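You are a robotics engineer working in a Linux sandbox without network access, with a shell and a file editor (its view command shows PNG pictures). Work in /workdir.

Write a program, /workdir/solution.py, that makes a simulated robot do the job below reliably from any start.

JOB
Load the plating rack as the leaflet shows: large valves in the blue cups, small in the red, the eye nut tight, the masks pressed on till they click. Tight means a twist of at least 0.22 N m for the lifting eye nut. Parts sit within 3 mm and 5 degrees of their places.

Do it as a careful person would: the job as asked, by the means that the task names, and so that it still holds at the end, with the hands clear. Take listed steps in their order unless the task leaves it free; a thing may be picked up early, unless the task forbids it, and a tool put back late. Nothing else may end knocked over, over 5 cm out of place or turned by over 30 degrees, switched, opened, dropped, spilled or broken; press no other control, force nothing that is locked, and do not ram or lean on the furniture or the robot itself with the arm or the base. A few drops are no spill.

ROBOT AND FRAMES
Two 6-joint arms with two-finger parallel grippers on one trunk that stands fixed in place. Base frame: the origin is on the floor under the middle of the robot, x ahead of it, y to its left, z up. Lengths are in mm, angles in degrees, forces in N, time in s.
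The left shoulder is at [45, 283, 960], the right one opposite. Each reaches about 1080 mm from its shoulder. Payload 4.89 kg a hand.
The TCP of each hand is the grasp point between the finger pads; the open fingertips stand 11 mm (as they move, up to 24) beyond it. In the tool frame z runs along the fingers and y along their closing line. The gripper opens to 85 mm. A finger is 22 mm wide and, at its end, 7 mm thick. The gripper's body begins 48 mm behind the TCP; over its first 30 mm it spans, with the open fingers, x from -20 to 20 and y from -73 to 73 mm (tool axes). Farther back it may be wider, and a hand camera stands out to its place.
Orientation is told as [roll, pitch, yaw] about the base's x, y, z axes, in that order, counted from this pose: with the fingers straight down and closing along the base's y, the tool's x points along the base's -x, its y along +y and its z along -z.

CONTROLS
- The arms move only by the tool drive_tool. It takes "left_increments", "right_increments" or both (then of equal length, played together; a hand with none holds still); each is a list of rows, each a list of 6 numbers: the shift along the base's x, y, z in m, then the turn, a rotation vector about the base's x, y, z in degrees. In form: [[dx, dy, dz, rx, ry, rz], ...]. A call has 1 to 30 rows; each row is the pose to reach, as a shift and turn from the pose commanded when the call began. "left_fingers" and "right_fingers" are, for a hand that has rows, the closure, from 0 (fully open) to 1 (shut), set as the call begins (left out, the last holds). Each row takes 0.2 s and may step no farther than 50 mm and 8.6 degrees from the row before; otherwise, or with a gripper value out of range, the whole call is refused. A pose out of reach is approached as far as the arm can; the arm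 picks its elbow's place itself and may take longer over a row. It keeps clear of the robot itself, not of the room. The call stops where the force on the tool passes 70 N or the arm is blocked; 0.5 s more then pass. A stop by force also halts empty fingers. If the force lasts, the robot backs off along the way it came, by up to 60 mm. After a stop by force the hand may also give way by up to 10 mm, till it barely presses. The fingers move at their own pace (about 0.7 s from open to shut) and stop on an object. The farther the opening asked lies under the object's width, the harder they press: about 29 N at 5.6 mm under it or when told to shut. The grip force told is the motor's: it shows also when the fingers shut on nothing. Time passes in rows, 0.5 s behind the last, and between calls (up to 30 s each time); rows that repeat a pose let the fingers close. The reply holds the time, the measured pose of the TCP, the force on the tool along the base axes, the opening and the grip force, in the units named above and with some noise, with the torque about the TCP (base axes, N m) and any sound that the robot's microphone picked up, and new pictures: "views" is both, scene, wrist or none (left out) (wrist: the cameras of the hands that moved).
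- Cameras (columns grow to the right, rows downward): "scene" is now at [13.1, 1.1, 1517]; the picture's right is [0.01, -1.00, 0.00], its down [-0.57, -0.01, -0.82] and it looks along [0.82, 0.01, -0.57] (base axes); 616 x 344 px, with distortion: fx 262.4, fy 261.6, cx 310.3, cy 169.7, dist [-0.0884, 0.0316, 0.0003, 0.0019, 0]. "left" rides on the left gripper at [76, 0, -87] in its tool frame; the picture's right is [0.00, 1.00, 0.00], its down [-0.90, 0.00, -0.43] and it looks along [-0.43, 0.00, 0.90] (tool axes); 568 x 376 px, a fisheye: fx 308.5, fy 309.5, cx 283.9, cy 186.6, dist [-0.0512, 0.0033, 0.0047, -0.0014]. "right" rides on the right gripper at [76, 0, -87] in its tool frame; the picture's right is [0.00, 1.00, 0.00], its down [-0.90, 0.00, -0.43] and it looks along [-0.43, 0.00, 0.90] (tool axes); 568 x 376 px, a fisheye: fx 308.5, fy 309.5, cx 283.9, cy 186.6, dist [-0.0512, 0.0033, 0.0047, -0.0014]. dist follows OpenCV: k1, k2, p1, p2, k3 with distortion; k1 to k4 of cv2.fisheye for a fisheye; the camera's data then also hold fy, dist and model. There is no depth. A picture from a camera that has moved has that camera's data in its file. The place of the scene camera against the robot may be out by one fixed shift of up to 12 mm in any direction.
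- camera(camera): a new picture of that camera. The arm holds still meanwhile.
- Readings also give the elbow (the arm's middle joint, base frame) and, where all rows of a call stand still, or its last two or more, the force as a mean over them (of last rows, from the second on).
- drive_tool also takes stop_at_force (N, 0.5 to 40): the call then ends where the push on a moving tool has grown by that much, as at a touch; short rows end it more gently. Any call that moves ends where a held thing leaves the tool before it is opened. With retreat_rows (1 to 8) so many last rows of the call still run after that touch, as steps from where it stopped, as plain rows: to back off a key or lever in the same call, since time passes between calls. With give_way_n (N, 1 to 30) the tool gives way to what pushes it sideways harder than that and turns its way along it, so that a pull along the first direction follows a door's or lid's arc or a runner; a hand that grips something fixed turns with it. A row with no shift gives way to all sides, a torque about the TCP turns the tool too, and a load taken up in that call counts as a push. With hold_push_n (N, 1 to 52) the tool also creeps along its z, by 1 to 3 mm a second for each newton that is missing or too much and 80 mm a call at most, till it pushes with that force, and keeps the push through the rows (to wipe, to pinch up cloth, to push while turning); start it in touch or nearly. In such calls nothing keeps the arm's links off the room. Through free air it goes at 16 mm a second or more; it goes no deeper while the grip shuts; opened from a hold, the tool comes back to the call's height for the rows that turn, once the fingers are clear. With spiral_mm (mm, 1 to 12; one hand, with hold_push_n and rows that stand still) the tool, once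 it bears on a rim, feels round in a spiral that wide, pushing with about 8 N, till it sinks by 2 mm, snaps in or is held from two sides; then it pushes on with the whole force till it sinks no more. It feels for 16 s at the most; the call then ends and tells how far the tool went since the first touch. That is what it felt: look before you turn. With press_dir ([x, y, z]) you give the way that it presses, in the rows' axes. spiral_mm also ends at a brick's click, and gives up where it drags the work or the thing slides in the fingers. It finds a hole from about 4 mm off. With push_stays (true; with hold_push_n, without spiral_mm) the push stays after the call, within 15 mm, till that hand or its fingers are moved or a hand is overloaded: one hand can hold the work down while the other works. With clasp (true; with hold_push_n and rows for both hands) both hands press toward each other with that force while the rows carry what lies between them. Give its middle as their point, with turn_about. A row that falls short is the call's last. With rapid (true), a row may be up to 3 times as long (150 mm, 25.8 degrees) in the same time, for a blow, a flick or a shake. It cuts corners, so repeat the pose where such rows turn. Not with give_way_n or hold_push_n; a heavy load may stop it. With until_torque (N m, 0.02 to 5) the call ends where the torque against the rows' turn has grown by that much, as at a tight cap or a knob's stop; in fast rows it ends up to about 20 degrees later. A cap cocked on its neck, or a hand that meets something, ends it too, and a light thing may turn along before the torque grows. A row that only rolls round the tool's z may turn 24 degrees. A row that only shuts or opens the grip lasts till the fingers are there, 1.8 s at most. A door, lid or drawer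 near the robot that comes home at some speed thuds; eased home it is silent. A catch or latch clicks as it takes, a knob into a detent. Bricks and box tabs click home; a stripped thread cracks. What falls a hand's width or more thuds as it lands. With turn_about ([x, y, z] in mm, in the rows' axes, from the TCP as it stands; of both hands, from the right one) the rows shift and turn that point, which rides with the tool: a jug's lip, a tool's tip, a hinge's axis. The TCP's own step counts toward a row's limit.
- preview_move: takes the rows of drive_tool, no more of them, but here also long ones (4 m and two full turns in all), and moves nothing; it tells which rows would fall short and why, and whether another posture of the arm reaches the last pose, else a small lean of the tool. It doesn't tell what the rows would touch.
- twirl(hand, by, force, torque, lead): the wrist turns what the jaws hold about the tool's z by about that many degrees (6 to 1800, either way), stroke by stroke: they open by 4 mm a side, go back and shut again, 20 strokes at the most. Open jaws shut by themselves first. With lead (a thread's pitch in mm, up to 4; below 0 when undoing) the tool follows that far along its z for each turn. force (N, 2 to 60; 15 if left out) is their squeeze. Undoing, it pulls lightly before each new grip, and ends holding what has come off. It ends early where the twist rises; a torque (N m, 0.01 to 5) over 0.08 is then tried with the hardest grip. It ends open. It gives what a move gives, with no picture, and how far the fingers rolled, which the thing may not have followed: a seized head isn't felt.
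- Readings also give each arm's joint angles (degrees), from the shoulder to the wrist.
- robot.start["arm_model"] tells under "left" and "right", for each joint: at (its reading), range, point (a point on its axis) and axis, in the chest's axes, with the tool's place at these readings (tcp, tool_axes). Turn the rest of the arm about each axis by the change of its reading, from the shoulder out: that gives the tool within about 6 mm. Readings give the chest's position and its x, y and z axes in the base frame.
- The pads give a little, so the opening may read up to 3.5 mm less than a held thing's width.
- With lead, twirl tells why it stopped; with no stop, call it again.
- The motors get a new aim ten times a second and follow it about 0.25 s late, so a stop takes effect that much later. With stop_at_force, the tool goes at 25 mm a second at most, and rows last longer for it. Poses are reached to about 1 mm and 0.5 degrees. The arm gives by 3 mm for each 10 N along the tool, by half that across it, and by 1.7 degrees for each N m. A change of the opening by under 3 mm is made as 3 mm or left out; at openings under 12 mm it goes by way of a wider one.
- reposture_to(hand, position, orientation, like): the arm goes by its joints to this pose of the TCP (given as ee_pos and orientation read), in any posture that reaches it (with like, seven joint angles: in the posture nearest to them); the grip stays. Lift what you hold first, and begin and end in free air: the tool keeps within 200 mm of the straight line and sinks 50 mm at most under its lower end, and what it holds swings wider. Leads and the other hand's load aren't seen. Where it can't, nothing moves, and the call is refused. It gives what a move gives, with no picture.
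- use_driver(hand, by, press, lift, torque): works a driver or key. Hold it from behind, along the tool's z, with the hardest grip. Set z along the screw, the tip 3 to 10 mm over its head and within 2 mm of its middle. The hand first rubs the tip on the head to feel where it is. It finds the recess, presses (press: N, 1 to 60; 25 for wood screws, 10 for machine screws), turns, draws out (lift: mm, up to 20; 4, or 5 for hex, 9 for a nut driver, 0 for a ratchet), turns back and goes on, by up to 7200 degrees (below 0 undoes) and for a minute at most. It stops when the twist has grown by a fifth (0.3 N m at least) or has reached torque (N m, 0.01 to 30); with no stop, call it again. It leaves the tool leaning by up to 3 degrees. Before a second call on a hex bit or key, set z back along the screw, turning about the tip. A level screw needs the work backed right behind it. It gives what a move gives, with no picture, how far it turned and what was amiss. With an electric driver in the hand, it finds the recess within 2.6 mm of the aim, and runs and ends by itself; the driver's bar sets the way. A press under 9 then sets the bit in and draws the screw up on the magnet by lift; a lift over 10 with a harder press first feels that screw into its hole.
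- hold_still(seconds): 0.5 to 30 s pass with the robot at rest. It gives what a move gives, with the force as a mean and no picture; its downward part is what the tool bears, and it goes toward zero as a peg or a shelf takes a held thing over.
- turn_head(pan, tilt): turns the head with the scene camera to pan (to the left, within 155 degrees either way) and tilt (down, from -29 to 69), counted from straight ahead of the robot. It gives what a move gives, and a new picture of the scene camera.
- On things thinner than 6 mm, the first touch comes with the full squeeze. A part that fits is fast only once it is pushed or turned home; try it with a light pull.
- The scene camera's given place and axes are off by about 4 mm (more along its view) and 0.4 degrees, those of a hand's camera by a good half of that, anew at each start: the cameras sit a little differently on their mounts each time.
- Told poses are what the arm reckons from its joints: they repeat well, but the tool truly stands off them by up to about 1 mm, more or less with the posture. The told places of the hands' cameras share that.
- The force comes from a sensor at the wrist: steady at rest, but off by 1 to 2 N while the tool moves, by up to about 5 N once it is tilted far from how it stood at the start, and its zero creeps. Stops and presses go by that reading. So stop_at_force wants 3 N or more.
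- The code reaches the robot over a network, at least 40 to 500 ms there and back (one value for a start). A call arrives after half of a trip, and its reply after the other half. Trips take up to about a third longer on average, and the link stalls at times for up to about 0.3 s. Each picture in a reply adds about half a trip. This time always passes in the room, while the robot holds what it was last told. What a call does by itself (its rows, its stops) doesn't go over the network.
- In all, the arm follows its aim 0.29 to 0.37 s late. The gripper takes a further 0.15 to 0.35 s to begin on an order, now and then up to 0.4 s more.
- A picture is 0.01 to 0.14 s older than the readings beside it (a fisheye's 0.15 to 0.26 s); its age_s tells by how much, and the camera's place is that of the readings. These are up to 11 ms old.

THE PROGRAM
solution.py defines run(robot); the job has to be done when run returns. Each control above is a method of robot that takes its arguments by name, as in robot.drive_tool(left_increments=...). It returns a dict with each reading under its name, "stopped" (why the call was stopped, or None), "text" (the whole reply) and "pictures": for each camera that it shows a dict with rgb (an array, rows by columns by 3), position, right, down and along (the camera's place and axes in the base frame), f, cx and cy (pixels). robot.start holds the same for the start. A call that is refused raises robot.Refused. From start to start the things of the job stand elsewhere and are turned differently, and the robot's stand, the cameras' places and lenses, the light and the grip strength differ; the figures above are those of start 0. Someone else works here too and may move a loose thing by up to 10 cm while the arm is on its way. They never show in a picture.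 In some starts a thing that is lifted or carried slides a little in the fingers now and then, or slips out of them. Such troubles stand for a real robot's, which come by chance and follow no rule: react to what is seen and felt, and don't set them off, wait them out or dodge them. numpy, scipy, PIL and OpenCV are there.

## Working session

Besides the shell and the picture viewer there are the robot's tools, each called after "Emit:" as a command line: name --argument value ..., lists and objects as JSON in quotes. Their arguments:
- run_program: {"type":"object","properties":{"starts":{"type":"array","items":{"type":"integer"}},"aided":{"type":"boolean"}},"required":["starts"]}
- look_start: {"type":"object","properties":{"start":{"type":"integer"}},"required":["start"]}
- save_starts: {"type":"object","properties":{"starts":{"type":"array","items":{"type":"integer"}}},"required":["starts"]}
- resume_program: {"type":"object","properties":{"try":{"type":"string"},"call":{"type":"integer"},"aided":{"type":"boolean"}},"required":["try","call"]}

Start 0 reads:
clock: 0.0
left_ee_pos: [508.3, 236.3, 1074.7]
left_orientation: [0.0, 0.1, -0.1]
left_force: [0.0, 0.0, 0.0]
left_ft_torque: [0.0, 0.0, 0.0]
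left_finger_gap: 85.1
left_grip_force: 0.0
left_joint angles: [6.2, -2.7, 0.0, 102.7, 99.9, 90.0, 6.2]
left_elbow: [38.9, 415.1, 1384.9]
right_ee_pos: [499.8, -253.8, 1141.6]
right_orientation: [0.0, 0.0, 0.0]
right_force: [0.0, 0.0, 0.0]
right_ft_torque: [0.0, 0.0, 0.0]
right_finger_gap: 85.1
right_grip_force: 0.0
right_joint angles: [4.2, -5.6, 0.0, 95.5, 89.9, 90.0, 4.2]
right_elbow: [18.1, -416.1, 1383.0]
chest position: [-0.1, -0.1, 959.9]
chest axes: [[1.0, 0.0, 0.0], [0.0, 1.0, 0.0], [0.0, 0.0, 1.0]]
head pan, tilt: [0.7, 34.6]
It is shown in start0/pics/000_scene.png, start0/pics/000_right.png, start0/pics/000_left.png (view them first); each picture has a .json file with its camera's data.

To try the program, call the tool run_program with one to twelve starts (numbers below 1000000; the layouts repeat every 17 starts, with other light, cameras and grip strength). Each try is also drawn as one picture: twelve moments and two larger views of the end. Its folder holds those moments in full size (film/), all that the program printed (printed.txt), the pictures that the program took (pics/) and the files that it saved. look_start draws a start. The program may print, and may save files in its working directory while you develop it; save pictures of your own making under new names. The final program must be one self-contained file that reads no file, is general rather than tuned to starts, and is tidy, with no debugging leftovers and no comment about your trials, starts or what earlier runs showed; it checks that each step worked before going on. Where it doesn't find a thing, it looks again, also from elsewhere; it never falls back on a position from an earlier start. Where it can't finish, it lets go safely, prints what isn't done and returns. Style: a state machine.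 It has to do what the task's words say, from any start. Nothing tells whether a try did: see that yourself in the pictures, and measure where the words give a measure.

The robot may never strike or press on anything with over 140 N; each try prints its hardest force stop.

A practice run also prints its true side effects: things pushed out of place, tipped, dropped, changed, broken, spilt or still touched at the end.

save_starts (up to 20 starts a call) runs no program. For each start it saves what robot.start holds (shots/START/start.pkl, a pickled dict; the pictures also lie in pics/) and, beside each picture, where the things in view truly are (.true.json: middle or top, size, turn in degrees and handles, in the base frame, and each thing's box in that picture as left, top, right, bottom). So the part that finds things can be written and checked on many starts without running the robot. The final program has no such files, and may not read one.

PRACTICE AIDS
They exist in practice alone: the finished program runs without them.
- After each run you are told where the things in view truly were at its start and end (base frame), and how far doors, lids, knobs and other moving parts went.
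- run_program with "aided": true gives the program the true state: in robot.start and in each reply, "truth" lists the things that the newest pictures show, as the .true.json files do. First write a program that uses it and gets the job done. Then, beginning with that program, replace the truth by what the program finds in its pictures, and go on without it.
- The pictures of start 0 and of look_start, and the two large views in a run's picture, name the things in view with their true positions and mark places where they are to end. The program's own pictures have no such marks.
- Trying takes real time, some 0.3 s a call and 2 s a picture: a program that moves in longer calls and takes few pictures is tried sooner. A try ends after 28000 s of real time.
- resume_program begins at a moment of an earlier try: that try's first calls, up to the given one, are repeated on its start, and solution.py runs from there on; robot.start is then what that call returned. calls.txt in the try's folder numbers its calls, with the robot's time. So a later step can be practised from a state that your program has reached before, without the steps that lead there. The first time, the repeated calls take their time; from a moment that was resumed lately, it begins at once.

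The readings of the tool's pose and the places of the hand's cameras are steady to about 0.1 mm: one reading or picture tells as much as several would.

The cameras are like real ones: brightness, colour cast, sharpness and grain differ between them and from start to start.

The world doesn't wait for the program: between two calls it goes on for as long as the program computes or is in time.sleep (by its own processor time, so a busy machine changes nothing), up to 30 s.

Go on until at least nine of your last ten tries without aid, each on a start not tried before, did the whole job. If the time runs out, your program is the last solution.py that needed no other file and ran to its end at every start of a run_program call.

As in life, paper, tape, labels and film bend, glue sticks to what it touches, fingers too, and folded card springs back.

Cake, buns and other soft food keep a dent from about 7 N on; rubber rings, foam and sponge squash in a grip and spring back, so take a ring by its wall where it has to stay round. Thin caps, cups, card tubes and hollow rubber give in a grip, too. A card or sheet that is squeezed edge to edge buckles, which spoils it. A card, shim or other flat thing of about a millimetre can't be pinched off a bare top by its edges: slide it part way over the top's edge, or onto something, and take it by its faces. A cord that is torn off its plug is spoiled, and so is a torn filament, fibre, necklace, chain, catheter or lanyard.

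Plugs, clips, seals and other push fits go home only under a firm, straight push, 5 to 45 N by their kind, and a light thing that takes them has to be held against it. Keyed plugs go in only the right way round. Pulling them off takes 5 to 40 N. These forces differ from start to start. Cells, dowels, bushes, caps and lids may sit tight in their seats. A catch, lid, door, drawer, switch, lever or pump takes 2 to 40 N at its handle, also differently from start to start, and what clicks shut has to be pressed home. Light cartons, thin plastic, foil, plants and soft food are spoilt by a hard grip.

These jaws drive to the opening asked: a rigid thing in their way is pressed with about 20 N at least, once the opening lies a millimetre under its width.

```bash
cd /workdir; ls -laR . | head -50; cat start0/pics/*.json; nproc; free -g; python3 -c "import cv2, numpy, scipy; print(cv2.__version__, numpy.__version__, scipy.__version__)"; pip list 2>/dev/null
```

```text
.:
total 16
drwxr-xr-x  4 agent agent 4096 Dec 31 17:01 .
drwxr-xr-x 22 root  root  4096 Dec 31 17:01 ..
drwxr-xr-x  2 agent agent 4096 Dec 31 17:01 pics
drwxr-xr-x  3 agent agent 4096 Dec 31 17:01 start0

./pics:
total 8
drwxr-xr-x 2 agent agent 4096 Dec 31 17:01 .
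drwxr-xr-x 4 agent agent 4096 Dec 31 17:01 ..

./start0:
total 12
drwxr-xr-x 3 agent agent 4096 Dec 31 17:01 .
drwxr-xr-x 4 agent agent 4096 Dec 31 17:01 ..
drwxr-xr-x 2 agent agent 4096 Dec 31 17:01 pics

./start0/pics:
total 872
drwxr-xr-x 2 agent agent   4096 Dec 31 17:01 .
drwxr-xr-x 3 agent agent   4096 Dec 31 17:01 ..
-rw-r--r-- 1 agent agent    269 Jan  1  1970 000_left.json
-rw-r--r-- 1 agent agent 257838 Jan  1  1970 000_left.png
-rw-r--r-- 1 agent agent    272 Jan  1  1970 000_right.json
-rw-r--r-- 1 agent agent 298280 Jan  1  1970 000_right.png
-rw-r--r-- 1 agent agent    270 Jan  1  1970 000_scene.json
-rw-r--r-- 1 agent agent 312118 Jan  1  1970 000_scene.png
{"position": [432.6, 236.2, 1161.5], "right": [0.0006, 1.0, -0.0011], "down": [0.9035, -0.0, 0.4286], "along": [0.4286, -0.0013, -0.9035], "f": 308.5, "cx": 283.9, "cy": 186.6, "fy": 309.5, "dist": [-0.0512, 0.0033, 0.0047, -0.0014], "model": "fisheye", "age_s": 0.174}{"position": [423.4, -253.9, 1228.1], "right": [-0.0007, 1.0, -0.002], "down": [0.9028, 0.0015, 0.4299], "along": [0.4299, -0.0015, -0.9028], "f": 308.5, "cx": 283.9, "cy": 186.6, "fy": 309.5, "dist": [-0.0512, 0.0033, 0.0047, -0.0014], "model": "fisheye", "age_s": 0.213}{"position": [13.1, 1.1, 1517.0], "right": [0.0114, -0.9999, 0.0], "down": [-0.5674, -0.0065, -0.8234], "along": [0.8234, 0.0094, -0.5674], "f": 262.4, "cx": 310.3, "cy": 169.7, "fy": 261.6, "dist": [-0.0884, 0.0316, 0.0003, 0.0019, 0], "model": "radial", "age_s": 0.04}2
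               total        used        free      shared  buff/cache   available
Mem:               3           0           3           0           0           3
Swap:              0           0           0
4.12.0 2.3.5 1.16.1
```

View /workdir/start0/pics/000_scene.png

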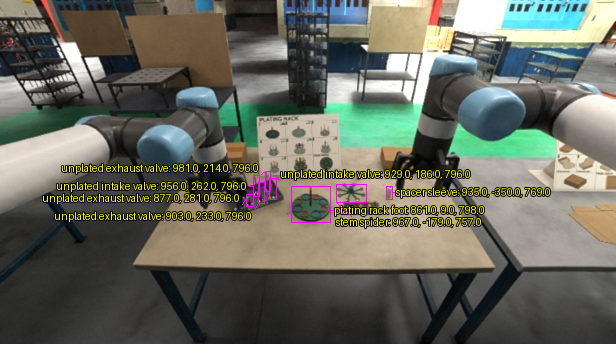

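View /workdir/start0/pics/000_right.png

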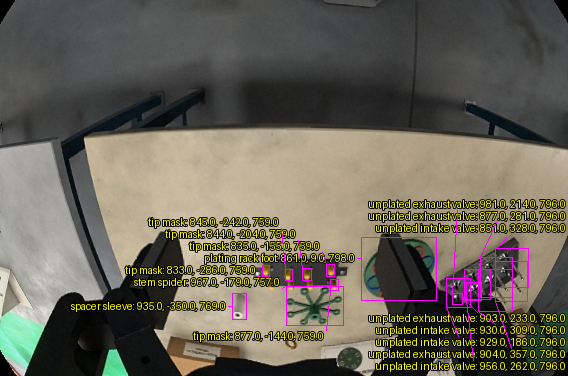

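View /workdir/start0/pics/000_left.png

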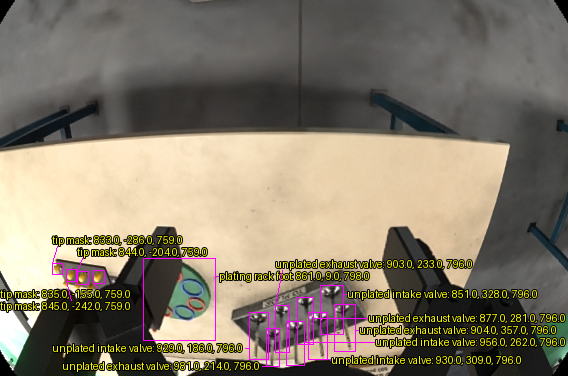

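Emit:
save_starts --starts '[0,1,2,3,4,5,6,7,8,9,10,11,12,13,14,15,16]'

```text
shots/0: start.pkl, pics/000_scene.true.json, pics/000_right.true.json, pics/000_left.true.json
shots/1: start.pkl, pics/000_scene.true.json, pics/000_right.true.json, pics/000_left.true.json
shots/2: start.pkl, pics/000_scene.true.json, pics/000_right.true.json, pics/000_left.true.json
shots/3: start.pkl, pics/000_scene.true.json, pics/000_right.true.json, pics/000_left.true.json
shots/4: start.pkl, pics/000_scene.true.json, pics/000_right.true.json, pics/000_left.true.json
shots/5: start.pkl, pics/000_scene.true.json, pics/000_right.true.json, pics/000_left.true.json
shots/6: start.pkl, pics/000_scene.true.json, pics/000_right.true.json, pics/000_left.true.json
shots/7: start.pkl, pics/000_scene.true.json, pics/000_right.true.json, pics/000_left.true.json
shots/8: start.pkl, pics/000_scene.true.json, pics/000_right.true.json, pics/000_left.true.json
shots/9: start.pkl, pics/000_scene.true.json, pics/000_right.true.json, pics/000_left.true.json
shots/10: start.pkl, pics/000_scene.true.json, pics/000_right.true.json, pics/000_left.true.json
shots/11: start.pkl, pics/000_scene.true.json, pics/000_right.true.json, pics/000_left.true.json
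shots/12: start.pkl, pics/000_scene.true.json, pics/000_right.true.json, pics/000_left.true.json
shots/13: start.pkl, pics/000_scene.true.json, pics/000_right.true.json, pics/000_left.true.json
shots/14: start.pkl, pics/000_scene.true.json, pics/000_right.true.json, pics/000_left.true.json
shots/15: start.pkl, pics/000_scene.true.json, pics/000_right.true.json, pics/000_left.true.json
shots/16: start.pkl, pics/000_scene.true.json, pics/000_right.true.json, pics/000_left.true.json
```

Emit:
look_start --start 1

```text
clock: 0.0
left_ee_pos: [579.8, 291.4, 1130.1]
left_orientation: [-0.1, -0.1, 0.1]
left_force: [0.0, 0.0, 0.0]
left_ft_torque: [0.0, 0.0, 0.0]
left_finger_gap: 85.1
left_grip_force: 0.1
left_joint angles: [-0.7, 3.5, 0.0, 88.3, 91.9, 89.9, -0.6]
left_elbow: [85.8, 413.0, 1384.1]
right_ee_pos: [606.1, -303.1, 1081.8]
right_orientation: [0.0, 0.0, 0.0]
right_force: [0.0, 0.0, 0.0]
right_ft_torque: [0.0, 0.0, 0.0]
right_finger_gap: 85.1
right_grip_force: 0.1
right_joint angles: [-1.8, 7.3, 0.0, 91.1, 98.5, 90.0, -1.8]
right_elbow: [115.2, -415.0, 1382.1]
chest position: [0.1, -0.0, 960.1]
chest axes: [[1.0, 0.0, 0.0], [0.0, 1.0, 0.0], [0.0, 0.0, 1.0]]
head pan, tilt: [1.0, 40.3]
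pictures: runs/002_start1/pics/000_scene.png, runs/002_start1/pics/000_right.png, runs/002_start1/pics/000_left.png
```

```bash
cd /workdir; ls shots/0 shots/0/pics; cat shots/0/pics/000_scene.true.json; echo; cat shots/0/pics/000_right.true.json; echo; python3 -c "
import pickle
d=pickle.load(open('shots/0/start.pkl','rb'))
for k,v in d.items():
    if k=='pictures':
        for c,p in v.items(): print(c,{a:(b if a!='rgb' else b.shape) for a,b in p.items()})
    else: print(k,v)
"
```

```text
shots/0:
pics
start.pkl

shots/0/pics:
000_left.json
000_left.png
000_left.true.json
000_right.json
000_right.png
000_right.true.json
000_scene.json
000_scene.png
000_scene.true.json
{"time_s": 0.0, "things": [{"name": "plating rack foot", "centre": [861.0, 9.0, 798.0], "size": [170.0, 170.0, 117.0], "yaw": -91.0, "tilt": 0, "foot_top_z": [740.0, 857.0], "box": [291, 186, 330, 222]}, {"name": "unplated intake valve", "centre": [851.0, 328.0, 796.0], "size": [36.0, 36.0, 104.0], "yaw": -62.0, "tilt": 0, "foot_top_z": [744.0, 848.0]}, {"name": "unplated exhaust valve", "centre": [903.0, 233.0, 796.0], "size": [28.0, 28.0, 104.0], "yaw": -62.0, "tilt": 0, "foot_top_z": [744.0, 848.0], "box": [258, 182, 264, 203]}, {"name": "unplated intake valve", "centre": [930.0, 309.0, 796.0], "size": [36.0, 36.0, 104.0], "yaw": -62.0, "tilt": 0, "foot_top_z": [744.0, 848.0]}, {"name": "unplated exhaust valve", "centre": [877.0, 281.0, 796.0], "size": [28.0, 28.0, 104.0], "yaw": -62.0, "tilt": 0, "foot_top_z": [744.0, 848.0], "box": [246, 194, 253, 206]}, {"name": "unplated intake valve", "centre": [929.0, 186.0, 796.0], "size": [36.0, 36.0, 104.0], "yaw": -62.0, "tilt": 0, "foot_top_z": [744.0, 848.0], "box": [269, 178, 276, 199]}, {"name": "unplated exhaust valve", "centre": [904.0, 357.0, 796.0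], "size": [28.0, 28.0, 104.0], "yaw": -62.0, "tilt": 0, "foot_top_z": [744.0, 848.0]}, {"name": "unplated intake valve", "centre": [956.0, 262.0, 796.0], "size": [36.0, 36.0, 104.0], "yaw": -62.0, "tilt": 0, "foot_top_z": [744.0, 848.0], "box": [253, 175, 259, 196]}, {"name": "unplated exhaust valve", "centre": [981.0, 214.0, 796.0], "size": [28.0, 28.0, 104.0], "yaw": -62.0, "tilt": 0, "foot_top_z": [744.0, 848.0], "box": [265, 171, 270, 191]}, {"name": "spacer sleeve", "centre": [935.0, -350.0, 769.0], "size": [22.0, 22.0, 58.0], "yaw": -72.0, "tilt": 0, "foot_top_z": [740.0, 798.0], "box": [386, 186, 392, 199]}, {"name": "stem spider", "centre": [967.0, -179.0, 757.0], "size": [130.0, 130.0, 34.0], "yaw": -88.0, "tilt": 0, "foot_top_z": [740.0, 774.0], "box": [336, 184, 366, 202]}, {"name": "tip mask", "centre": [835.0, -155.0, 759.0], "size": [13.0, 13.0, 23.0], "yaw": -90.0, "tilt": 0, "foot_top_z": [748.0, 771.0]}, {"name": "tip mask", "centre": [844.0, -204.0, 759.0], "size": [13.0, 13.0, 23.0], "yaw": -98.0, "tilt": 0, "foot_top_z": [748.0, 771.0]}, {"name": "tip mask", "centre": [845.0, -242.0, 759.0], "size": [13.0, 13.0, 23.0], "yaw": -121.0, "tilt": 0, "foot_top_z": [748.0, 771.0]}, {"name": "tip mask", "centre": [833.0, -286.0, 759.0], "size": [13.0, 13.0, 23.0], "yaw": -92.0, "tilt": 0, "foot_top_z": [748.0, 771.0]}, {"name": "tip mask", "centre": [877.0, -144.0, 759.0], "size": [13.0, 13.0, 23.0], "yaw": -95.0, "tilt": 0, "foot_top_z": [748.0, 771.0]}]}
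{"time_s": 0.0, "things": [{"name": "plating rack foot", "centre": [861.0, 9.0, 798.0], "size": [170.0, 170.0, 117.0], "yaw": -91.0, "tilt": 0, "foot_top_z": [740.0, 857.0], "box": [361, 237, 436, 300]}, {"name": "unplated intake valve", "centre": [851.0, 328.0, 796.0], "size": [36.0, 36.0, 104.0], "yaw": -62.0, "tilt": 0, "foot_top_z": [744.0, 848.0], "box": [495, 248, 528, 287]}, {"name": "unplated exhaust valve", "centre": [903.0, 233.0, 796.0], "size": [28.0, 28.0, 104.0], "yaw": -62.0, "tilt": 0, "foot_top_z": [744.0, 848.0], "box": [464, 269, 490, 299]}, {"name": "unplated intake valve", "centre": [930.0, 309.0, 796.0], "size": [36.0, 36.0, 104.0], "yaw": -62.0, "tilt": 0, "foot_top_z": [744.0, 848.0], "box": [478, 269, 512, 311]}, {"name": "unplated exhaust valve", "centre": [877.0, 281.0, 796.0], "size": [28.0, 28.0, 104.0], "yaw": -62.0, "tilt": 0, "foot_top_z": [744.0, 848.0], "box": [480, 257, 512, 297]}, {"name": "unplated intake valve", "centre": [929.0, 186.0, 796.0], "size": [36.0, 36.0, 104.0], "yaw": -62.0, "tilt": 0, "foot_top_z": [744.0, 848.0], "box": [446, 278, 470, 307]}, {"name": "unplated exhaust valve", "centre": [904.0, 357.0, 796.0], "size": [28.0, 28.0, 104.0], "yaw": -62.0, "tilt": 0, "foot_top_z": [744.0, 848.0], "box": [495, 261, 527, 301]}, {"name": "unplated intake valve", "centre": [956.0, 262.0, 796.0], "size": [36.0, 36.0, 104.0], "yaw": -62.0, "tilt": 0, "foot_top_z": [744.0, 848.0], "box": [466, 282, 481, 300]}, {"name": "unplated exhaust valve", "centre": [981.0, 214.0, 796.0], "size": [28.0, 28.0, 104.0], "yaw": -62.0, "tilt": 0, "foot_top_z": [744.0, 848.0], "box": [452, 293, 462, 304]}, {"name": "spacer sleeve", "centre": [935.0, -350.0, 769.0], "size": [22.0, 22.0, 58.0], "yaw": -72.0, "tilt": 0, "foot_top_z": [740.0, 798.0], "box":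 [232, 293, 246, 319]}, {"name": "stem spider", "centre": [967.0, -179.0, 757.0], "size": [130.0, 130.0, 34.0], "yaw": -88.0, "tilt": 0, "foot_top_z": [740.0, 774.0], "box": [286, 286, 343, 325]}, {"name": "tip mask", "centre": [835.0, -155.0, 759.0], "size": [13.0, 13.0, 23.0], "yaw": -90.0, "tilt": 0, "foot_top_z": [748.0, 771.0], "box": [326, 264, 334, 276]}, {"name": "tip mask", "centre": [844.0, -204.0, 759.0], "size": [13.0, 13.0, 23.0], "yaw": -98.0, "tilt": 0, "foot_top_z": [748.0, 771.0], "box": [302, 268, 311, 280]}, {"name": "tip mask", "centre": [845.0, -242.0, 759.0], "size": [13.0, 13.0, 23.0], "yaw": -121.0, "tilt": 0, "foot_top_z": [748.0, 771.0], "box": [285, 269, 292, 280]}, {"name": "tip mask", "centre": [833.0, -286.0, 759.0], "size": [13.0, 13.0, 23.0], "yaw": -92.0, "tilt": 0, "foot_top_z": [748.0, 771.0], "box": [262, 265, 269, 276]}, {"name": "tip mask", "centre": [877.0, -144.0, 759.0], "size": [13.0, 13.0, 23.0], "yaw": -95.0, "tilt": 0, "foot_top_z": [748.0, 771.0], "box": [330, 279, 338, 290]}]}
stopped None
text clock: 0.0
left_ee_pos: [508.3, 236.3, 1074.7]
left_orientation: [0.0, 0.1, -0.1]
left_force: [0.0, 0.0, 0.0]
left_ft_torque: [0.0, 0.0, 0.0]
left_finger_gap: 85.1
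left_grip_force: 0.0
left_joint angles: [6.2, -2.7, 0.0, 102.7, 99.9, 90.0, 6.2]
left_elbow: [38.9, 415.1, 1384.9]
right_ee_pos: [499.8, -253.8, 1141.6]
right_orientation: [0.0, 0.0, 0.0]
right_force: [0.0, 0.0, 0.0]
right_ft_torque: [0.0, 0.0, 0.0]
right_finger_gap: 85.1
right_grip_force: 0.0
right_joint angles: [4.2, -5.6, 0.0, 95.5, 89.9, 90.0, 4.2]
right_elbow: [18.1, -416.1, 1383.0]
chest position: [-0.1, -0.1, 959.9]
chest axes: [[1.0, 0.0, 0.0], [0.0, 1.0, 0.0], [0.0, 0.0, 1.0]]
head pan, tilt: [0.7, 34.6]
clock 0.0
left_ee_pos [508.3, 236.3, 1074.7]
left_orientation [0.0, 0.1, -0.1]
left_force [0.0, 0.0, 0.0]
left_ft_torque [0.0, 0.0, 0.0]
left_finger_gap 85.1
left_grip_force 0.0
left_joint angles [6.2, -2.7, 0.0, 102.7, 99.9, 90.0, 6.2]
left_elbow [38.9, 415.1, 1384.9]
right_ee_pos [499.8, -253.8, 1141.6]
right_orientation [0.0, 0.0, 0.0]
right_force [0.0, 0.0, 0.0]
right_ft_torque [0.0, 0.0, 0.0]
right_finger_gap 85.1
right_grip_force 0.0
right_joint angles [4.2, -5.6, 0.0, 95.5, 89.9, 90.0, 4.2]
right_elbow [18.1, -416.1, 1383.0]
chest position [-0.1, -0.1, 959.9]
chest axes [[1.0, 0.0, 0.0], [0.0, 1.0, 0.0], [0.0, 0.0, 1.0]]
head pan, tilt [0.7, 34.6]
scene {'position': array([1.310e+01, 1.100e+00, 1.517e+03]), 'right': array([ 0.0114, -0.9999,  0.    ]), 'down': array([-0.5674, -0.0065, -0.8234]), 'along': array([ 0.8234,  0.0094, -0.5674]), 'f': 262.4, 'cx': 310.3, 'cy': 169.7, 'fy': 261.6, 'dist': array([-0.0884,  0.0316,  0.0003,  0.0019,  0.    ]), 'model': 'radial', 'age_s': 0.04, 'rgb': (344, 616, 3)}
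right {'position': array([ 423.4, -253.9, 1228.1]), 'right': array([-7.e-04,  1.e+00, -2.e-03]), 'down': array([0.9028, 0.0015, 0.4299]), 'along': array([ 0.4299, -0.0015, -0.9028]), 'f': 308.5, 'cx': 283.9, 'cy': 186.6, 'fy': 309.5, 'dist': array([-0.0512,  0.0033,  0.0047, -0.0014]), 'model': 'fisheye', 'age_s': 0.213, 'rgb': (376, 568, 3)}
left {'position': array([ 432.6,  236.2, 1161.5]), 'right': array([ 6.0e-04,  1.0e+00, -1.1e-03]), 'down': array([ 0.9035, -0.    ,  0.4286]), 'along': array([ 0.4286, -0.0013, -0.9035]), 'f': 308.5, 'cx': 283.9, 'cy': 186.6, 'fy': 309.5, 'dist': array([-0.0512,  0.0033,  0.0047, -0.0014]), 'model': 'fisheye', 'age_s': 0.174, 'rgb': (376, 568, 3)}
arm_model {'left': {'at': [6.24, -2.73, 0.0, 102.66, 99.87, 89.99, 6.18], 'range': [[-170.0, 170.0], [-95.0, 112.0], [0.0, 0.0], [2.0, 164.0], [-66.0, 273.0], [-170.0, 170.0], [-175.0, 175.0]], 'point': [[60.0, 420.0, 0.0], [45.0, 282.8, 0.0], [45.0, 282.8, 0.0], [39.1, 415.2, 424.5], [423.0, 373.3, 356.9], [409.2, 247.0, 356.9], [508.5, 236.2, 256.8]], 'axis': [[0.0, 0.0, -1.0], [0.1086, 0.9941, 0.0], [0.0, 0.0, 0.0], [0.1086, 0.9941, 0.0], [-0.1086, -0.9941, 0.0], [0.9941, -0.1086, -0.001], [0.001, 0.0, 1.0]], 'slides': [False, False, False, False, False, False, False], 'tcp': [508.3, 236.2, 114.8], 'tool_axes': [[-1.0, 0.001, 0.001], [0.001, 1.0, 0.0], [-0.001, 0.0, -1.0]]}, 'right': {'at': [4.18, -5.56, 0.0, 95.46, 89.91, 90.05, 4.16], 'range': [[-170.0, 170.0], [-95.0, 112.0], [0.0, 0.0], [2.0, 164.0], [-66.0, 273.0], [-170.0, 170.0], [-175.0, 175.0]], 'point': [[60.0, -420.0, 0.0], [50.0, -282.4, 0.0], [50.0, -282.4, 0.0], [18.4, -416.0, 423.0], [409.4, -387.5, 423.7], [400.2, -260.8, 423.7], [499.9, -253.6, 323.7]], 'axis': [[0.0, 0.0, 1.0], [-0.0728, 0.9973, 0.0], [0.0, 0.0, 0.0],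 [-0.0728, 0.9973, 0.0], [0.0728, -0.9973, 0.0], [-0.9973, -0.0728, -0.0001], [0.0001, -0.0009, -1.0]], 'slides': [False, False, False, False, False, False, False], 'tcp': [499.9, -253.7, 181.6], 'tool_axes': [[-1.0, -0.0003, -0.0001], [-0.0003, 1.0, -0.0009], [0.0001, -0.0009, -1.0]]}}
```

View /workdir/runs/002_start1/pics/000_scene.png

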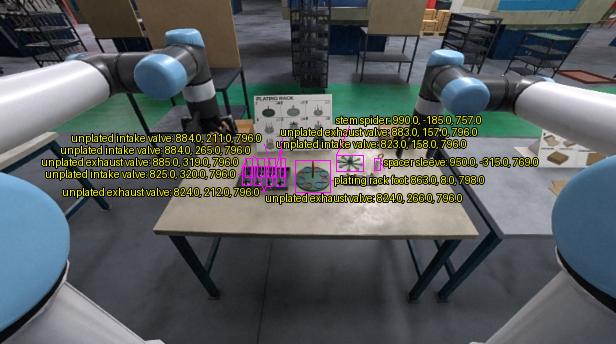

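```bash
cd /workdir; cat > tab.py <<'E'
import json,glob,pickle
for s in range(17):
    th={}
    for c in ['scene','left','right']:
        for t in json.load(open(f'shots/{s}/pics/000_{c}.true.json'))['things']:
            th[(t['name'],tuple(t['centre']))]=t
    d=pickle.load(open(f'shots/{s}/start.pkl','rb'))
    print('==',s,d['left_ee_pos'],d['right_ee_pos'],d['head pan, tilt'],d['chest position'], d['pictures']['left']['f'], d['pictures']['left']['rgb'].shape)
    names=sorted(set(k[0] for k in th))
    for n in names:
        L=[t for k,t in th.items() if k[0]==n]
        print('  ',n,L[0]['size'],L[0]['foot_top_z'],[(int(t['centre'][0]),int(t['centre'][1]),int(t['yaw'])) for t in L])
E
python3 tab.py
```

```text
== 0 [508.3, 236.3, 1074.7] [499.8, -253.8, 1141.6] [0.7, 34.6] [-0.1, -0.1, 959.9] 308.5 (376, 568, 3)
   plating rack foot [170.0, 170.0, 117.0] [740.0, 857.0] [(861, 9, -91)]
   spacer sleeve [22.0, 22.0, 58.0] [740.0, 798.0] [(935, -350, -72)]
   stem spider [130.0, 130.0, 34.0] [740.0, 774.0] [(967, -179, -88)]
   tip mask [13.0, 13.0, 23.0] [748.0, 771.0] [(835, -155, -90), (844, -204, -98), (845, -242, -121), (833, -286, -92), (877, -144, -95)]
   unplated exhaust valve [28.0, 28.0, 104.0] [744.0, 848.0] [(903, 233, -62), (877, 281, -62), (904, 357, -62), (981, 214, -62)]
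   unplated intake valve [36.0, 36.0, 104.0] [744.0, 848.0] [(851, 328, -62), (930, 309, -62), (929, 186, -62), (956, 262, -62)]
== 1 [579.8, 291.4, 1130.1] [606.1, -303.1, 1081.8] [1.0, 40.3] [0.1, -0.0, 960.1] 308.5 (376, 568, 3)
   plating rack foot [170.0, 170.0, 117.0] [740.0, 857.0] [(863, 8, -86)]
   spacer sleeve [22.0, 22.0, 58.0] [740.0, 798.0] [(950, -315, -107)]
   stem spider [130.0, 130.0, 34.0] [740.0, 774.0] [(990, -185, -80)]
   tip mask [13.0, 13.0, 23.0] [748.0, 771.0] [(835, -155, -90), (835, -195, -90), (825, -229, -86), (825, -276, -96), (882, -160, -96)]
   unplated exhaust valve [28.0, 28.0, 104.0] [744.0, 848.0] [(824, 212, -91), (824, 266, -91), (885, 319, -91), (883, 157, -91)]
   unplated intake valve [36.0, 36.0, 104.0] [744.0, 848.0] [(825, 320, -91), (884, 265, -91), (823, 158, -91), (884, 211, -91)]
== 2 [623.0, 278.1, 1075.6] [623.0, -257.0, 1038.4] [5.8, 42.8] [0.1, 0.1, 960.1] 308.5 (376, 568, 3)
   plating rack foot [170.0, 170.0, 117.0] [740.0, 857.0] [(921, 12, -84)]
   spacer sleeve [22.0, 22.0, 58.0] [740.0, 798.0] [(833, -343, -65)]
   stem spider [130.0, 130.0, 34.0] [740.0, 774.0] [(999, -185, -81)]
   tip mask [13.0, 13.0, 23.0] [748.0, 771.0] [(835, -155, -90), (826, -189, -92), (825, -234, -88), (835, -275, -90), (873, -145, -77)]
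   unplated exhaust valve [28.0, 28.0, 104.0] [744.0, 848.0] [(800, 260, -111), (820, 310, -111), (895, 338, -111), (836, 187, -111)]
   unplated intake valve [36.0, 36.0, 104.0] [744.0, 848.0] [(839, 360, -111), (876, 288, -111), (781, 209, -111), (856, 238, -111)]
== 3 [623.1, 265.3, 1078.9] [522.2, -203.5, 1126.3] [1.2, 39.0] [-0.0, 0.0, 959.9] 308.5 (376, 568, 3)
   plating rack foot [170.0, 170.0, 117.0] [740.0, 857.0] [(900, 0, -84)]
   spacer sleeve [22.0, 22.0, 58.0] [740.0, 798.0] [(847, -341, -103)]
   stem spider [130.0, 130.0, 34.0] [740.0, 774.0] [(980, -190, -92)]
   tip mask [13.0, 13.0, 23.0] [748.0, 771.0] [(826, -155, -86), (842, -185, -91), (841, -214, -88), (844, -273, -96), (881, -143, -86)]
   unplated exhaust valve [28.0, 28.0, 104.0] [744.0, 848.0] [(828, 271, -120), (855, 318, -120), (934, 334, -120), (853, 194, -120)]
   unplated intake valve [36.0, 36.0, 104.0] [744.0, 848.0] [(882, 364, -120), (907, 288, -120), (801, 224, -120), (880, 241, -120)]
== 4 [618.2, 232.8, 1130.5] [620.0, -252.3, 1035.7] [0.4, 38.6] [0.0, -0.1, 960.3] 308.5 (376, 568, 3)
   plating rack foot [170.0, 170.0, 117.0] [740.0, 857.0] [(918, 0, -88)]
   spacer sleeve [22.0, 22.0, 58.0] [740.0, 798.0] [(876, -333, -78)]
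   stem spider [130.0, 130.0, 34.0] [740.0, 774.0] [(993, -192, -85)]
   tip mask [13.0, 13.0, 23.0] [748.0, 771.0] [(842, -143, -92), (839, -183, -82), (828, -221, -94), (828, -281, -81), (875, -155, -90)]
   unplated exhaust valve [28.0, 28.0, 104.0] [744.0, 848.0] [(862, 259, -87), (859, 312, -87), (916, 370, -87), (925, 208, -87)]
   unplated intake valve [36.0, 36.0, 104.0] [744.0, 848.0] [(856, 366, -87), (919, 316, -87), (865, 205, -87), (922, 262, -87)]
== 5 [519.9, 210.1, 1049.0] [609.7, -282.1, 1099.4] [3.2, 40.3] [-0.1, 0.1, 959.9] 308.5 (376, 568, 3)
   plating rack foot [170.0, 170.0, 117.0] [740.0, 857.0] [(924, -1, -85)]
   spacer sleeve [22.0, 22.0, 58.0] [740.0, 798.0] [(1028, -304, -102)]
   stem spider [130.0, 130.0, 34.0] [740.0, 774.0] [(991, -185, -80)]
   tip mask [13.0, 13.0, 23.0] [748.0, 771.0] [(828, -144, -93), (847, -179, -92), (832, -246, -95), (834, -275, -84), (884, -146, -96)]
   unplated exhaust valve [28.0, 28.0, 104.0] [744.0, 848.0] [(794, 214, -90), (794, 268, -90), (854, 322, -90), (854, 160, -90)]
   unplated intake valve [36.0, 36.0, 104.0] [744.0, 848.0] [(794, 322, -90), (854, 268, -90), (794, 160, -90), (854, 214, -90)]
== 6 [495.0, 263.8, 1069.9] [642.4, -200.9, 1051.7] [1.2, 34.9] [-0.0, -0.1, 960.0] 308.5 (376, 568, 3)
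   plating rack foot [170.0, 170.0, 117.0] [740.0, 857.0] [(913, -1, -92)]
   spacer sleeve [22.0, 22.0, 58.0] [740.0, 798.0] [(983, -337, -100)]
   stem spider [130.0, 130.0, 34.0] [740.0, 774.0] [(965, -197, -89)]
   tip mask [13.0, 13.0, 23.0] [748.0, 771.0] [(835, -144, -88), (835, -195, -90), (829, -227, -89), (835, -275, -90), (872, -145, -90)]
   unplated exhaust valve [28.0, 28.0, 104.0] [744.0, 848.0] [(847, 243, -73), (831, 295, -73), (873, 364, -73), (920, 209, -73)]
   unplated intake valve [36.0, 36.0, 104.0] [744.0, 848.0] [(816, 347, -73), (889, 312, -73), (862, 191, -73), (904, 260, -73)]
== 7 [493.8, 264.8, 1077.0] [534.1, -169.3, 1056.8] [-4.1, 37.7] [0.0, 0.0, 960.0] 308.5 (376, 568, 3)
   plating rack foot [170.0, 170.0, 117.0] [740.0, 857.0] [(897, 3, -97)]
   spacer sleeve [22.0, 22.0, 58.0] [740.0, 798.0] [(913, -323, -93)]
   stem spider [130.0, 130.0, 34.0] [740.0, 774.0] [(987, -190, -83)]
   tip mask [13.0, 13.0, 23.0] [748.0, 771.0] [(835, -155, -90), (845, -196, -95), (831, -246, -93), (831, -283, -83), (884, -145, -93)]
   unplated exhaust valve [28.0, 28.0, 104.0] [744.0, 848.0] [(811, 239, -91), (812, 293, -91), (873, 346, -91), (870, 184, -91)]
   unplated intake valve [36.0, 36.0, 104.0] [744.0, 848.0] [(813, 347, -91), (872, 292, -91), (810, 185, -91), (871, 238, -91)]
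== 8 [615.1, 306.5, 1059.4] [498.6, -256.9, 1084.6] [-8.6, 33.1] [0.0, -0.0, 959.9] 308.5 (376, 568, 3)
   plating rack foot [170.0, 170.0, 117.0] [740.0, 857.0] [(898, 2, -89)]
   spacer sleeve [22.0, 22.0, 58.0] [740.0, 798.0] [(821, -342, -89)]
   stem spider [130.0, 130.0, 34.0] [740.0, 774.0] [(990, -172, -88)]
   tip mask [13.0, 13.0, 23.0] [748.0, 771.0] [(835, -155, -90), (835, -195, -90), (846, -244, -87), (835, -287, -91), (869, -145, -88)]
   unplated exhaust valve [28.0, 28.0, 104.0] [744.0, 848.0] [(841, 261, -109), (859, 312, -109), (933, 343, -109), (880, 190, -109)]
   unplated intake valve [36.0, 36.0, 104.0] [744.0, 848.0] [(877, 363, -109), (916, 292, -109), (823, 210, -109), (898, 241, -109)]
== 9 [689.2, 388.2, 1049.7] [580.6, -200.4, 1085.6] [1.8, 39.6] [0.0, -0.0, 960.1] 308.5 (376, 568, 3)
   plating rack foot [170.0, 170.0, 117.0] [740.0, 857.0] [(873, 9, -94)]
   spacer sleeve [22.0, 22.0, 58.0] [740.0, 798.0] [(871, -340, -70)]
   stem spider [130.0, 130.0, 34.0] [740.0, 774.0] [(982, -193, -83)]
   tip mask [13.0, 13.0, 23.0] [748.0, 771.0] [(834, -155, -94), (839, -206, -88), (841, -242, -85), (835, -275, -90), (864, -155, -98)]
   unplated exhaust valve [28.0, 28.0, 104.0] [744.0, 848.0] [(851, 233, -81), (843, 286, -81), (894, 348, -81), (919, 188, -81)]
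   unplated intake valve [36.0, 36.0, 104.0] [744.0, 848.0] [(835, 339, -81), (902, 295, -81), (859, 179, -81), (911, 242, -81)]
== 10 [568.2, 287.1, 1066.5] [535.7, -163.6, 1094.1] [4.6, 40.3] [0.1, 0.0, 959.9] 308.5 (376, 568, 3)
   plating rack foot [170.0, 170.0, 117.0] [740.0, 857.0] [(875, 8, -85)]
   spacer sleeve [22.0, 22.0, 58.0] [740.0, 798.0] [(1024, -284, -106)]
   stem spider [130.0, 130.0, 34.0] [740.0, 774.0] [(1004, -177, -88)]
   tip mask [13.0, 13.0, 23.0] [748.0, 771.0] [(833, -142, -90), (833, -185, -94), (834, -214, -91), (835, -275, -90), (871, -146, -85)]
   unplated exhaust valve [28.0, 28.0, 104.0] [744.0, 848.0] [(874, 213, -85), (869, 266, -85), (924, 326, -85), (939, 165, -85)]
   unplated intake valve [36.0, 36.0, 104.0] [744.0, 848.0] [(864, 320, -85), (929, 272, -85), (879, 159, -85), (934, 218, -85)]
== 11 [515.4, 219.6, 1123.1] [559.3, -289.6, 1082.0] [1.0, 38.4] [0.1, -0.0, 960.0] 308.5 (376, 568, 3)
   plating rack foot [170.0, 170.0, 117.0] [740.0, 857.0] [(940, 3, -96)]
   spacer sleeve [22.0, 22.0, 58.0] [740.0, 798.0] [(957, -286, -64)]
   stem spider [130.0, 130.0, 34.0] [740.0, 774.0] [(1007, -184, -84)]
   tip mask [13.0, 13.0, 23.0] [748.0, 771.0] [(835, -155, -90), (844, -191, -76), (845, -233, -95), (835, -275, -90), (875, -155, -90)]
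   unplated exhaust valve [28.0, 28.0, 104.0] [744.0, 848.0] [(833, 229, -80), (824, 282, -80), (873, 346, -80), (902, 186, -80)]
   unplated intake valve [36.0, 36.0, 104.0] [744.0, 848.0] [(814, 335, -80), (883, 293, -80), (843, 176, -80), (892, 240, -80)]
== 12 [643.5, 345.7, 1105.6] [513.4, -224.9, 1133.2] [0.7, 38.3] [-0.1, 0.2, 960.0] 308.5 (376, 568, 3)
   plating rack foot [170.0, 170.0, 117.0] [740.0, 857.0] [(918, 0, -92)]
   spacer sleeve [22.0, 22.0, 58.0] [740.0, 798.0] [(874, -345, -96)]
   stem spider [130.0, 130.0, 34.0] [740.0, 774.0] [(1033, -197, -86)]
   tip mask [13.0, 13.0, 23.0] [748.0, 771.0] [(835, -155, -90), (825, -193, -94), (828, -241, -102), (835, -275, -90), (875, -155, -90)]
   unplated exhaust valve [28.0, 28.0, 104.0] [744.0, 848.0] [(837, 249, -113), (858, 299, -113), (935, 325, -113), (872, 176, -113)]
   unplated intake valve [36.0, 36.0, 104.0] [744.0, 848.0] [(879, 348, -113), (914, 275, -113), (817, 199, -113), (893, 226, -113)]
== 13 [575.9, 224.2, 1089.7] [646.8, -249.6, 1081.0] [-1.7, 40.3] [-0.0, 0.2, 960.0] 308.5 (376, 568, 3)
   plating rack foot [170.0, 170.0, 117.0] [740.0, 857.0] [(937, 4, -81)]
   spacer sleeve [22.0, 22.0, 58.0] [740.0, 798.0] [(923, -337, -87)]
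   stem spider [130.0, 130.0, 34.0] [740.0, 774.0] [(988, -177, -87)]
   tip mask [13.0, 13.0, 23.0] [748.0, 771.0] [(843, -147, -91), (843, -198, -74), (835, -235, -90), (835, -275, -90), (875, -155, -90)]
   unplated exhaust valve [28.0, 28.0, 104.0] [744.0, 848.0] [(812, 242, -106), (827, 294, -106), (900, 329, -106), (854, 174, -106)]
   unplated intake valve [36.0, 36.0, 104.0] [744.0, 848.0] [(842, 346, -106), (885, 277, -106), (796, 191, -106), (869, 225, -106)]
== 14 [575.3, 312.5, 1049.9] [565.6, -271.1, 1098.1] [-2.2, 36.9] [0.1, -0.1, 960.0] 308.5 (376, 568, 3)
   plating rack foot [170.0, 170.0, 117.0] [740.0, 857.0] [(862, -1, -89)]
   spacer sleeve [22.0, 22.0, 58.0] [740.0, 798.0] [(985, -304, -88)]
   stem spider [130.0, 130.0, 34.0] [740.0, 774.0] [(977, -187, -84)]
   tip mask [13.0, 13.0, 23.0] [748.0, 771.0] [(837, -145, -82), (843, -187, -82), (846, -234, -90), (835, -275, -90), (866, -152, -91)]
   unplated exhaust valve [28.0, 28.0, 104.0] [744.0, 848.0] [(788, 229, -104), (801, 281, -104), (872, 319, -104), (833, 162, -104)]
   unplated intake valve [36.0, 36.0, 104.0] [744.0, 848.0] [(814, 334, -104), (859, 267, -104), (775, 177, -104), (846, 215, -104)]
== 15 [561.0, 316.0, 1075.6] [515.5, -219.7, 1108.7] [1.6, 40.0] [-0.1, -0.0, 959.8] 308.5 (376, 568, 3)
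   plating rack foot [170.0, 170.0, 117.0] [740.0, 857.0] [(921, 10, -84)]
   spacer sleeve [22.0, 22.0, 58.0] [740.0, 798.0] [(939, -342, -88)]
   stem spider [130.0, 130.0, 34.0] [740.0, 774.0] [(978, -188, -82)]
   tip mask [13.0, 13.0, 23.0] [748.0, 771.0] [(835, -155, -90), (835, -195, -90), (832, -224, -91), (824, -274, -95), (875, -155, -90)]
   unplated exhaust valve [28.0, 28.0, 104.0] [744.0, 848.0] [(831, 254, -118), (856, 302, -118), (935, 321, -118), (858, 179, -118)]
   unplated intake valve [36.0, 36.0, 104.0] [744.0, 848.0] [(882, 350, -118), (909, 274, -118), (805, 207, -118), (884, 226, -118)]
== 16 [572.5, 316.6, 1050.1] [525.8, -275.2, 1109.4] [-2.1, 40.4] [-0.1, 0.0, 959.9] 308.5 (376, 568, 3)
   plating rack foot [170.0, 170.0, 117.0] [740.0, 857.0] [(863, 6, -81)]
   spacer sleeve [22.0, 22.0, 58.0] [740.0, 798.0] [(915, -333, -121)]
   stem spider [130.0, 130.0, 34.0] [740.0, 774.0] [(990, -182, -81)]
   tip mask [13.0, 13.0, 23.0] [748.0, 771.0] [(844, -152, -88), (835, -195, -90), (836, -246, -89), (844, -281, -98), (883, -148, -99)]
   unplated exhaust valve [28.0, 28.0, 104.0] [744.0, 848.0] [(851, 253, -120), (878, 299, -120), (957, 316, -120), (877, 176, -120)]
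   unplated intake valve [36.0, 36.0, 104.0] [744.0, 848.0] [(905, 346, -120), (930, 270, -120), (825, 206, -120), (903, 223, -120)]
```

```bash
cd /workdir; python3 -c "
import pickle,cv2,numpy as np
ims=[]
for s in range(16):
    d=pickle.load(open(f'shots/{s}/start.pkl','rb'))
    p=d['pictures']['scene']
    X=np.array([900,0,800.])-p['position']
    u=p['cx']+p['f']*X@p['right']/(X@p['along']); v=p['cy']+p['f']*X@p['down']/(X@p['along'])
    u=int(u);v=int(v)
    ims.append(cv2.resize(p['rgb'][v-90:v+50,u-120:u+120],None,fx=2,fy=2,interpolation=cv2.INTER_CUBIC))
cv2.imwrite('pics/all.png',np.vstack([np.hstack(ims[i*4:i*4+4]) for i in range(4)])[:,:,::-1])
"
```

```text
(no output)
```

View /workdir/pics/all.png

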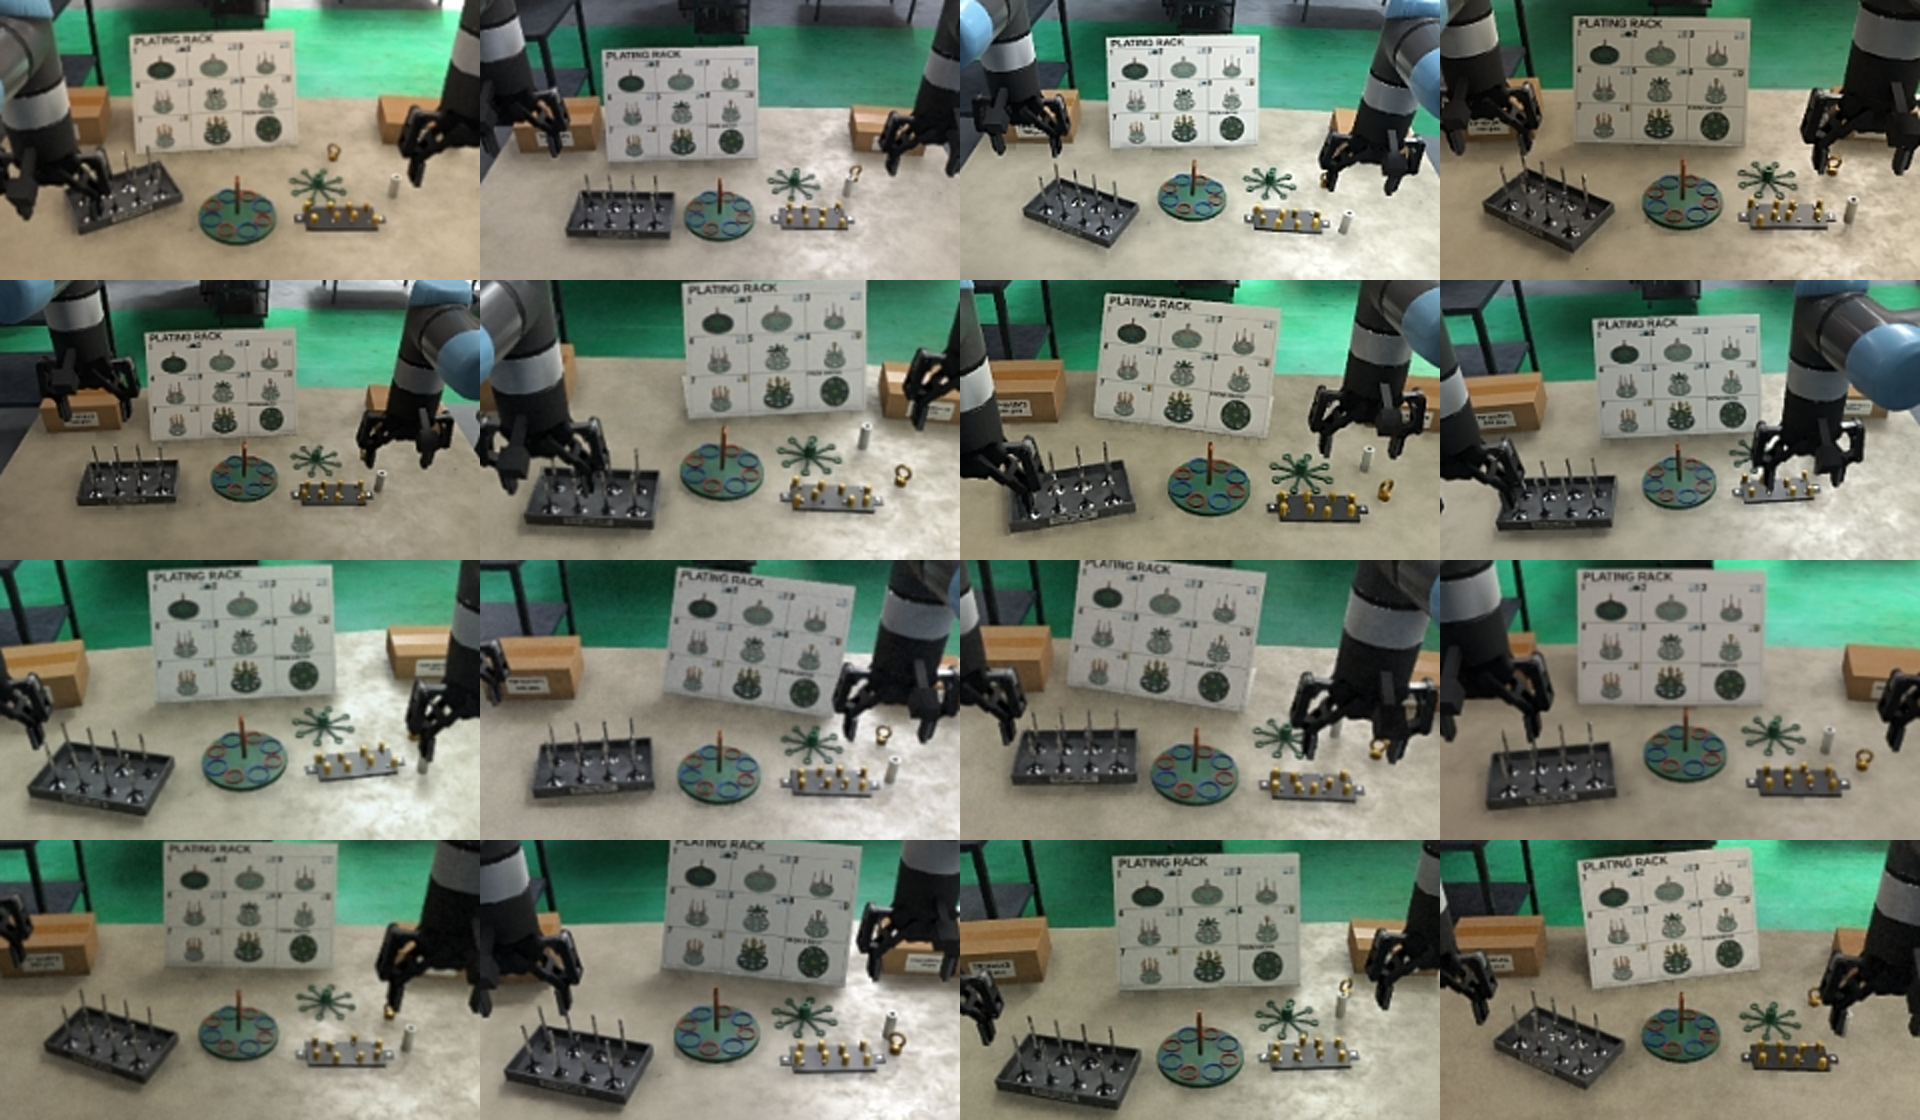

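```bash
mkdir -p /workdir/dev; cd /workdir; cat > dev/base.py <<'E'
import numpy as np, cv2, pickle, json
from scipy.spatial.transform import Rotation as Rot
R0=np.diag([-1.,1.,-1.])
def rpy(r,p,y): return Rot.from_euler('xyz',[r,p,y],degrees=True).as_matrix()
class Bot:
    def __init__(s,robot):
        s.r=robot; s.last=robot.start; s.n=0
    def pos(s,h): return np.array(s.last[h+'_ee_pos'],float)
    def rot(s,h): return rpy(*s.last[h+'_orientation'])
    def rows(s,h,p,o,step=45,dstep=8):
        d=np.array(p,float)-s.pos(h)
        R=rpy(*o) if o is not None and np.ndim(o)==1 else o
        rv=np.degrees(Rot.from_matrix(R@s.rot(h).T).as_rotvec()) if o is not None else np.zeros(3)
        n=max(1,int(np.ceil(max(np.linalg.norm(d)/step,np.linalg.norm(rv)/dstep))))
        return [list(np.r_[d*k/n/1000,rv*k/n]) for k in range(1,n+1)]
    def go(s,h,p,o=None,fingers=None,step=45,dstep=8,hold=1,**kw):
        rows=s.rows(h,p,o,step,dstep)
        rows+= [rows[-1]]*hold
        while len(rows)>30:
            s.last=s.r.drive_tool(**{h+'_increments':rows[:25]})
            rows=s.rows(h,p,o,step,dstep); rows+=[rows[-1]]*hold
        a={h+'_increments':rows}
        if fingers is not None: a[h+'_fingers']=fingers
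        s.last=s.r.drive_tool(**a,**kw)
        s.say(h)
        return s.last
    def say(s,h):
        l=s.last
        print(h,'t',l['clock'],l[h+'_ee_pos'],l[h+'_orientation'],'F',l[h+'_force'],'T',l[h+'_ft_torque'],'gap',l[h+'_finger_gap'],l[h+'_grip_force'],'J',l[h+'_joint angles'],l['stopped'])
    def pic(s,c,name=None):
        r=s.r.camera(camera=c)
        p=r['pictures'][c]
        pickle.dump({'pic':p,'truth':r.get('truth'),'read':{k:v for k,v in s.last.items() if k not in('pictures',)}},open(f'{name or s.n}.pkl','wb')); s.n+=1
        return p
E
cat dev/base.py > solution.py; cat >> solution.py <<'E'
def run(robot):
    b=Bot(robot)
    print(robot.start.get('truth'))
    b.go('right',[600,-350,1100],[0,0,0])
    b.go('left',[900,30,1020],[0,-35,0]); b.pic('left','leaf0')
    print(b.last['text'])
    b.go('left',[1020,30,960],[0,-40,0]); b.pic('left','leaf1')
    b.go('left',[1020,-40,960],[0,-40,0]); b.pic('left','leaf2')
    b.go('left',[1020,-40,880],[0,-40,0]); b.pic('left','leaf3')
    b.go('left',[1020,60,880],[0,-40,0]); b.pic('left','leaf4')
    b.go('left',[1020,60,960],[0,-40,0])
    b.go('left',[860,10,950],[0,0,0]); b.pic('left','foot0')
    b.go('left',[860,10,890],[0,0,0]); b.pic('left','foot1')
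    b.go('left',[900,270,950],[0,0,0]); b.pic('left','tray0')
    b.go('left',[900,270,890],[0,0,0]); b.pic('left','tray1')
    b.go('left',[600,350,1100],[0,0,0])
    b.go('right',[920,-250,950],[0,0,0]); b.pic('right','parts0')
    b.go('right',[850,-215,830],[0,0,0]); b.pic('right','masks0')
    b.go('right',[960,-180,830],[0,0,0]); b.pic('right','spider0')
    b.go('right',[960,-300,850],[0,0,0]); b.pic('right','sleeve0')
    b.go('right',[1020,-220,850],[0,0,0]); b.pic('right','nut0')
E
```

```text
(no output)
```

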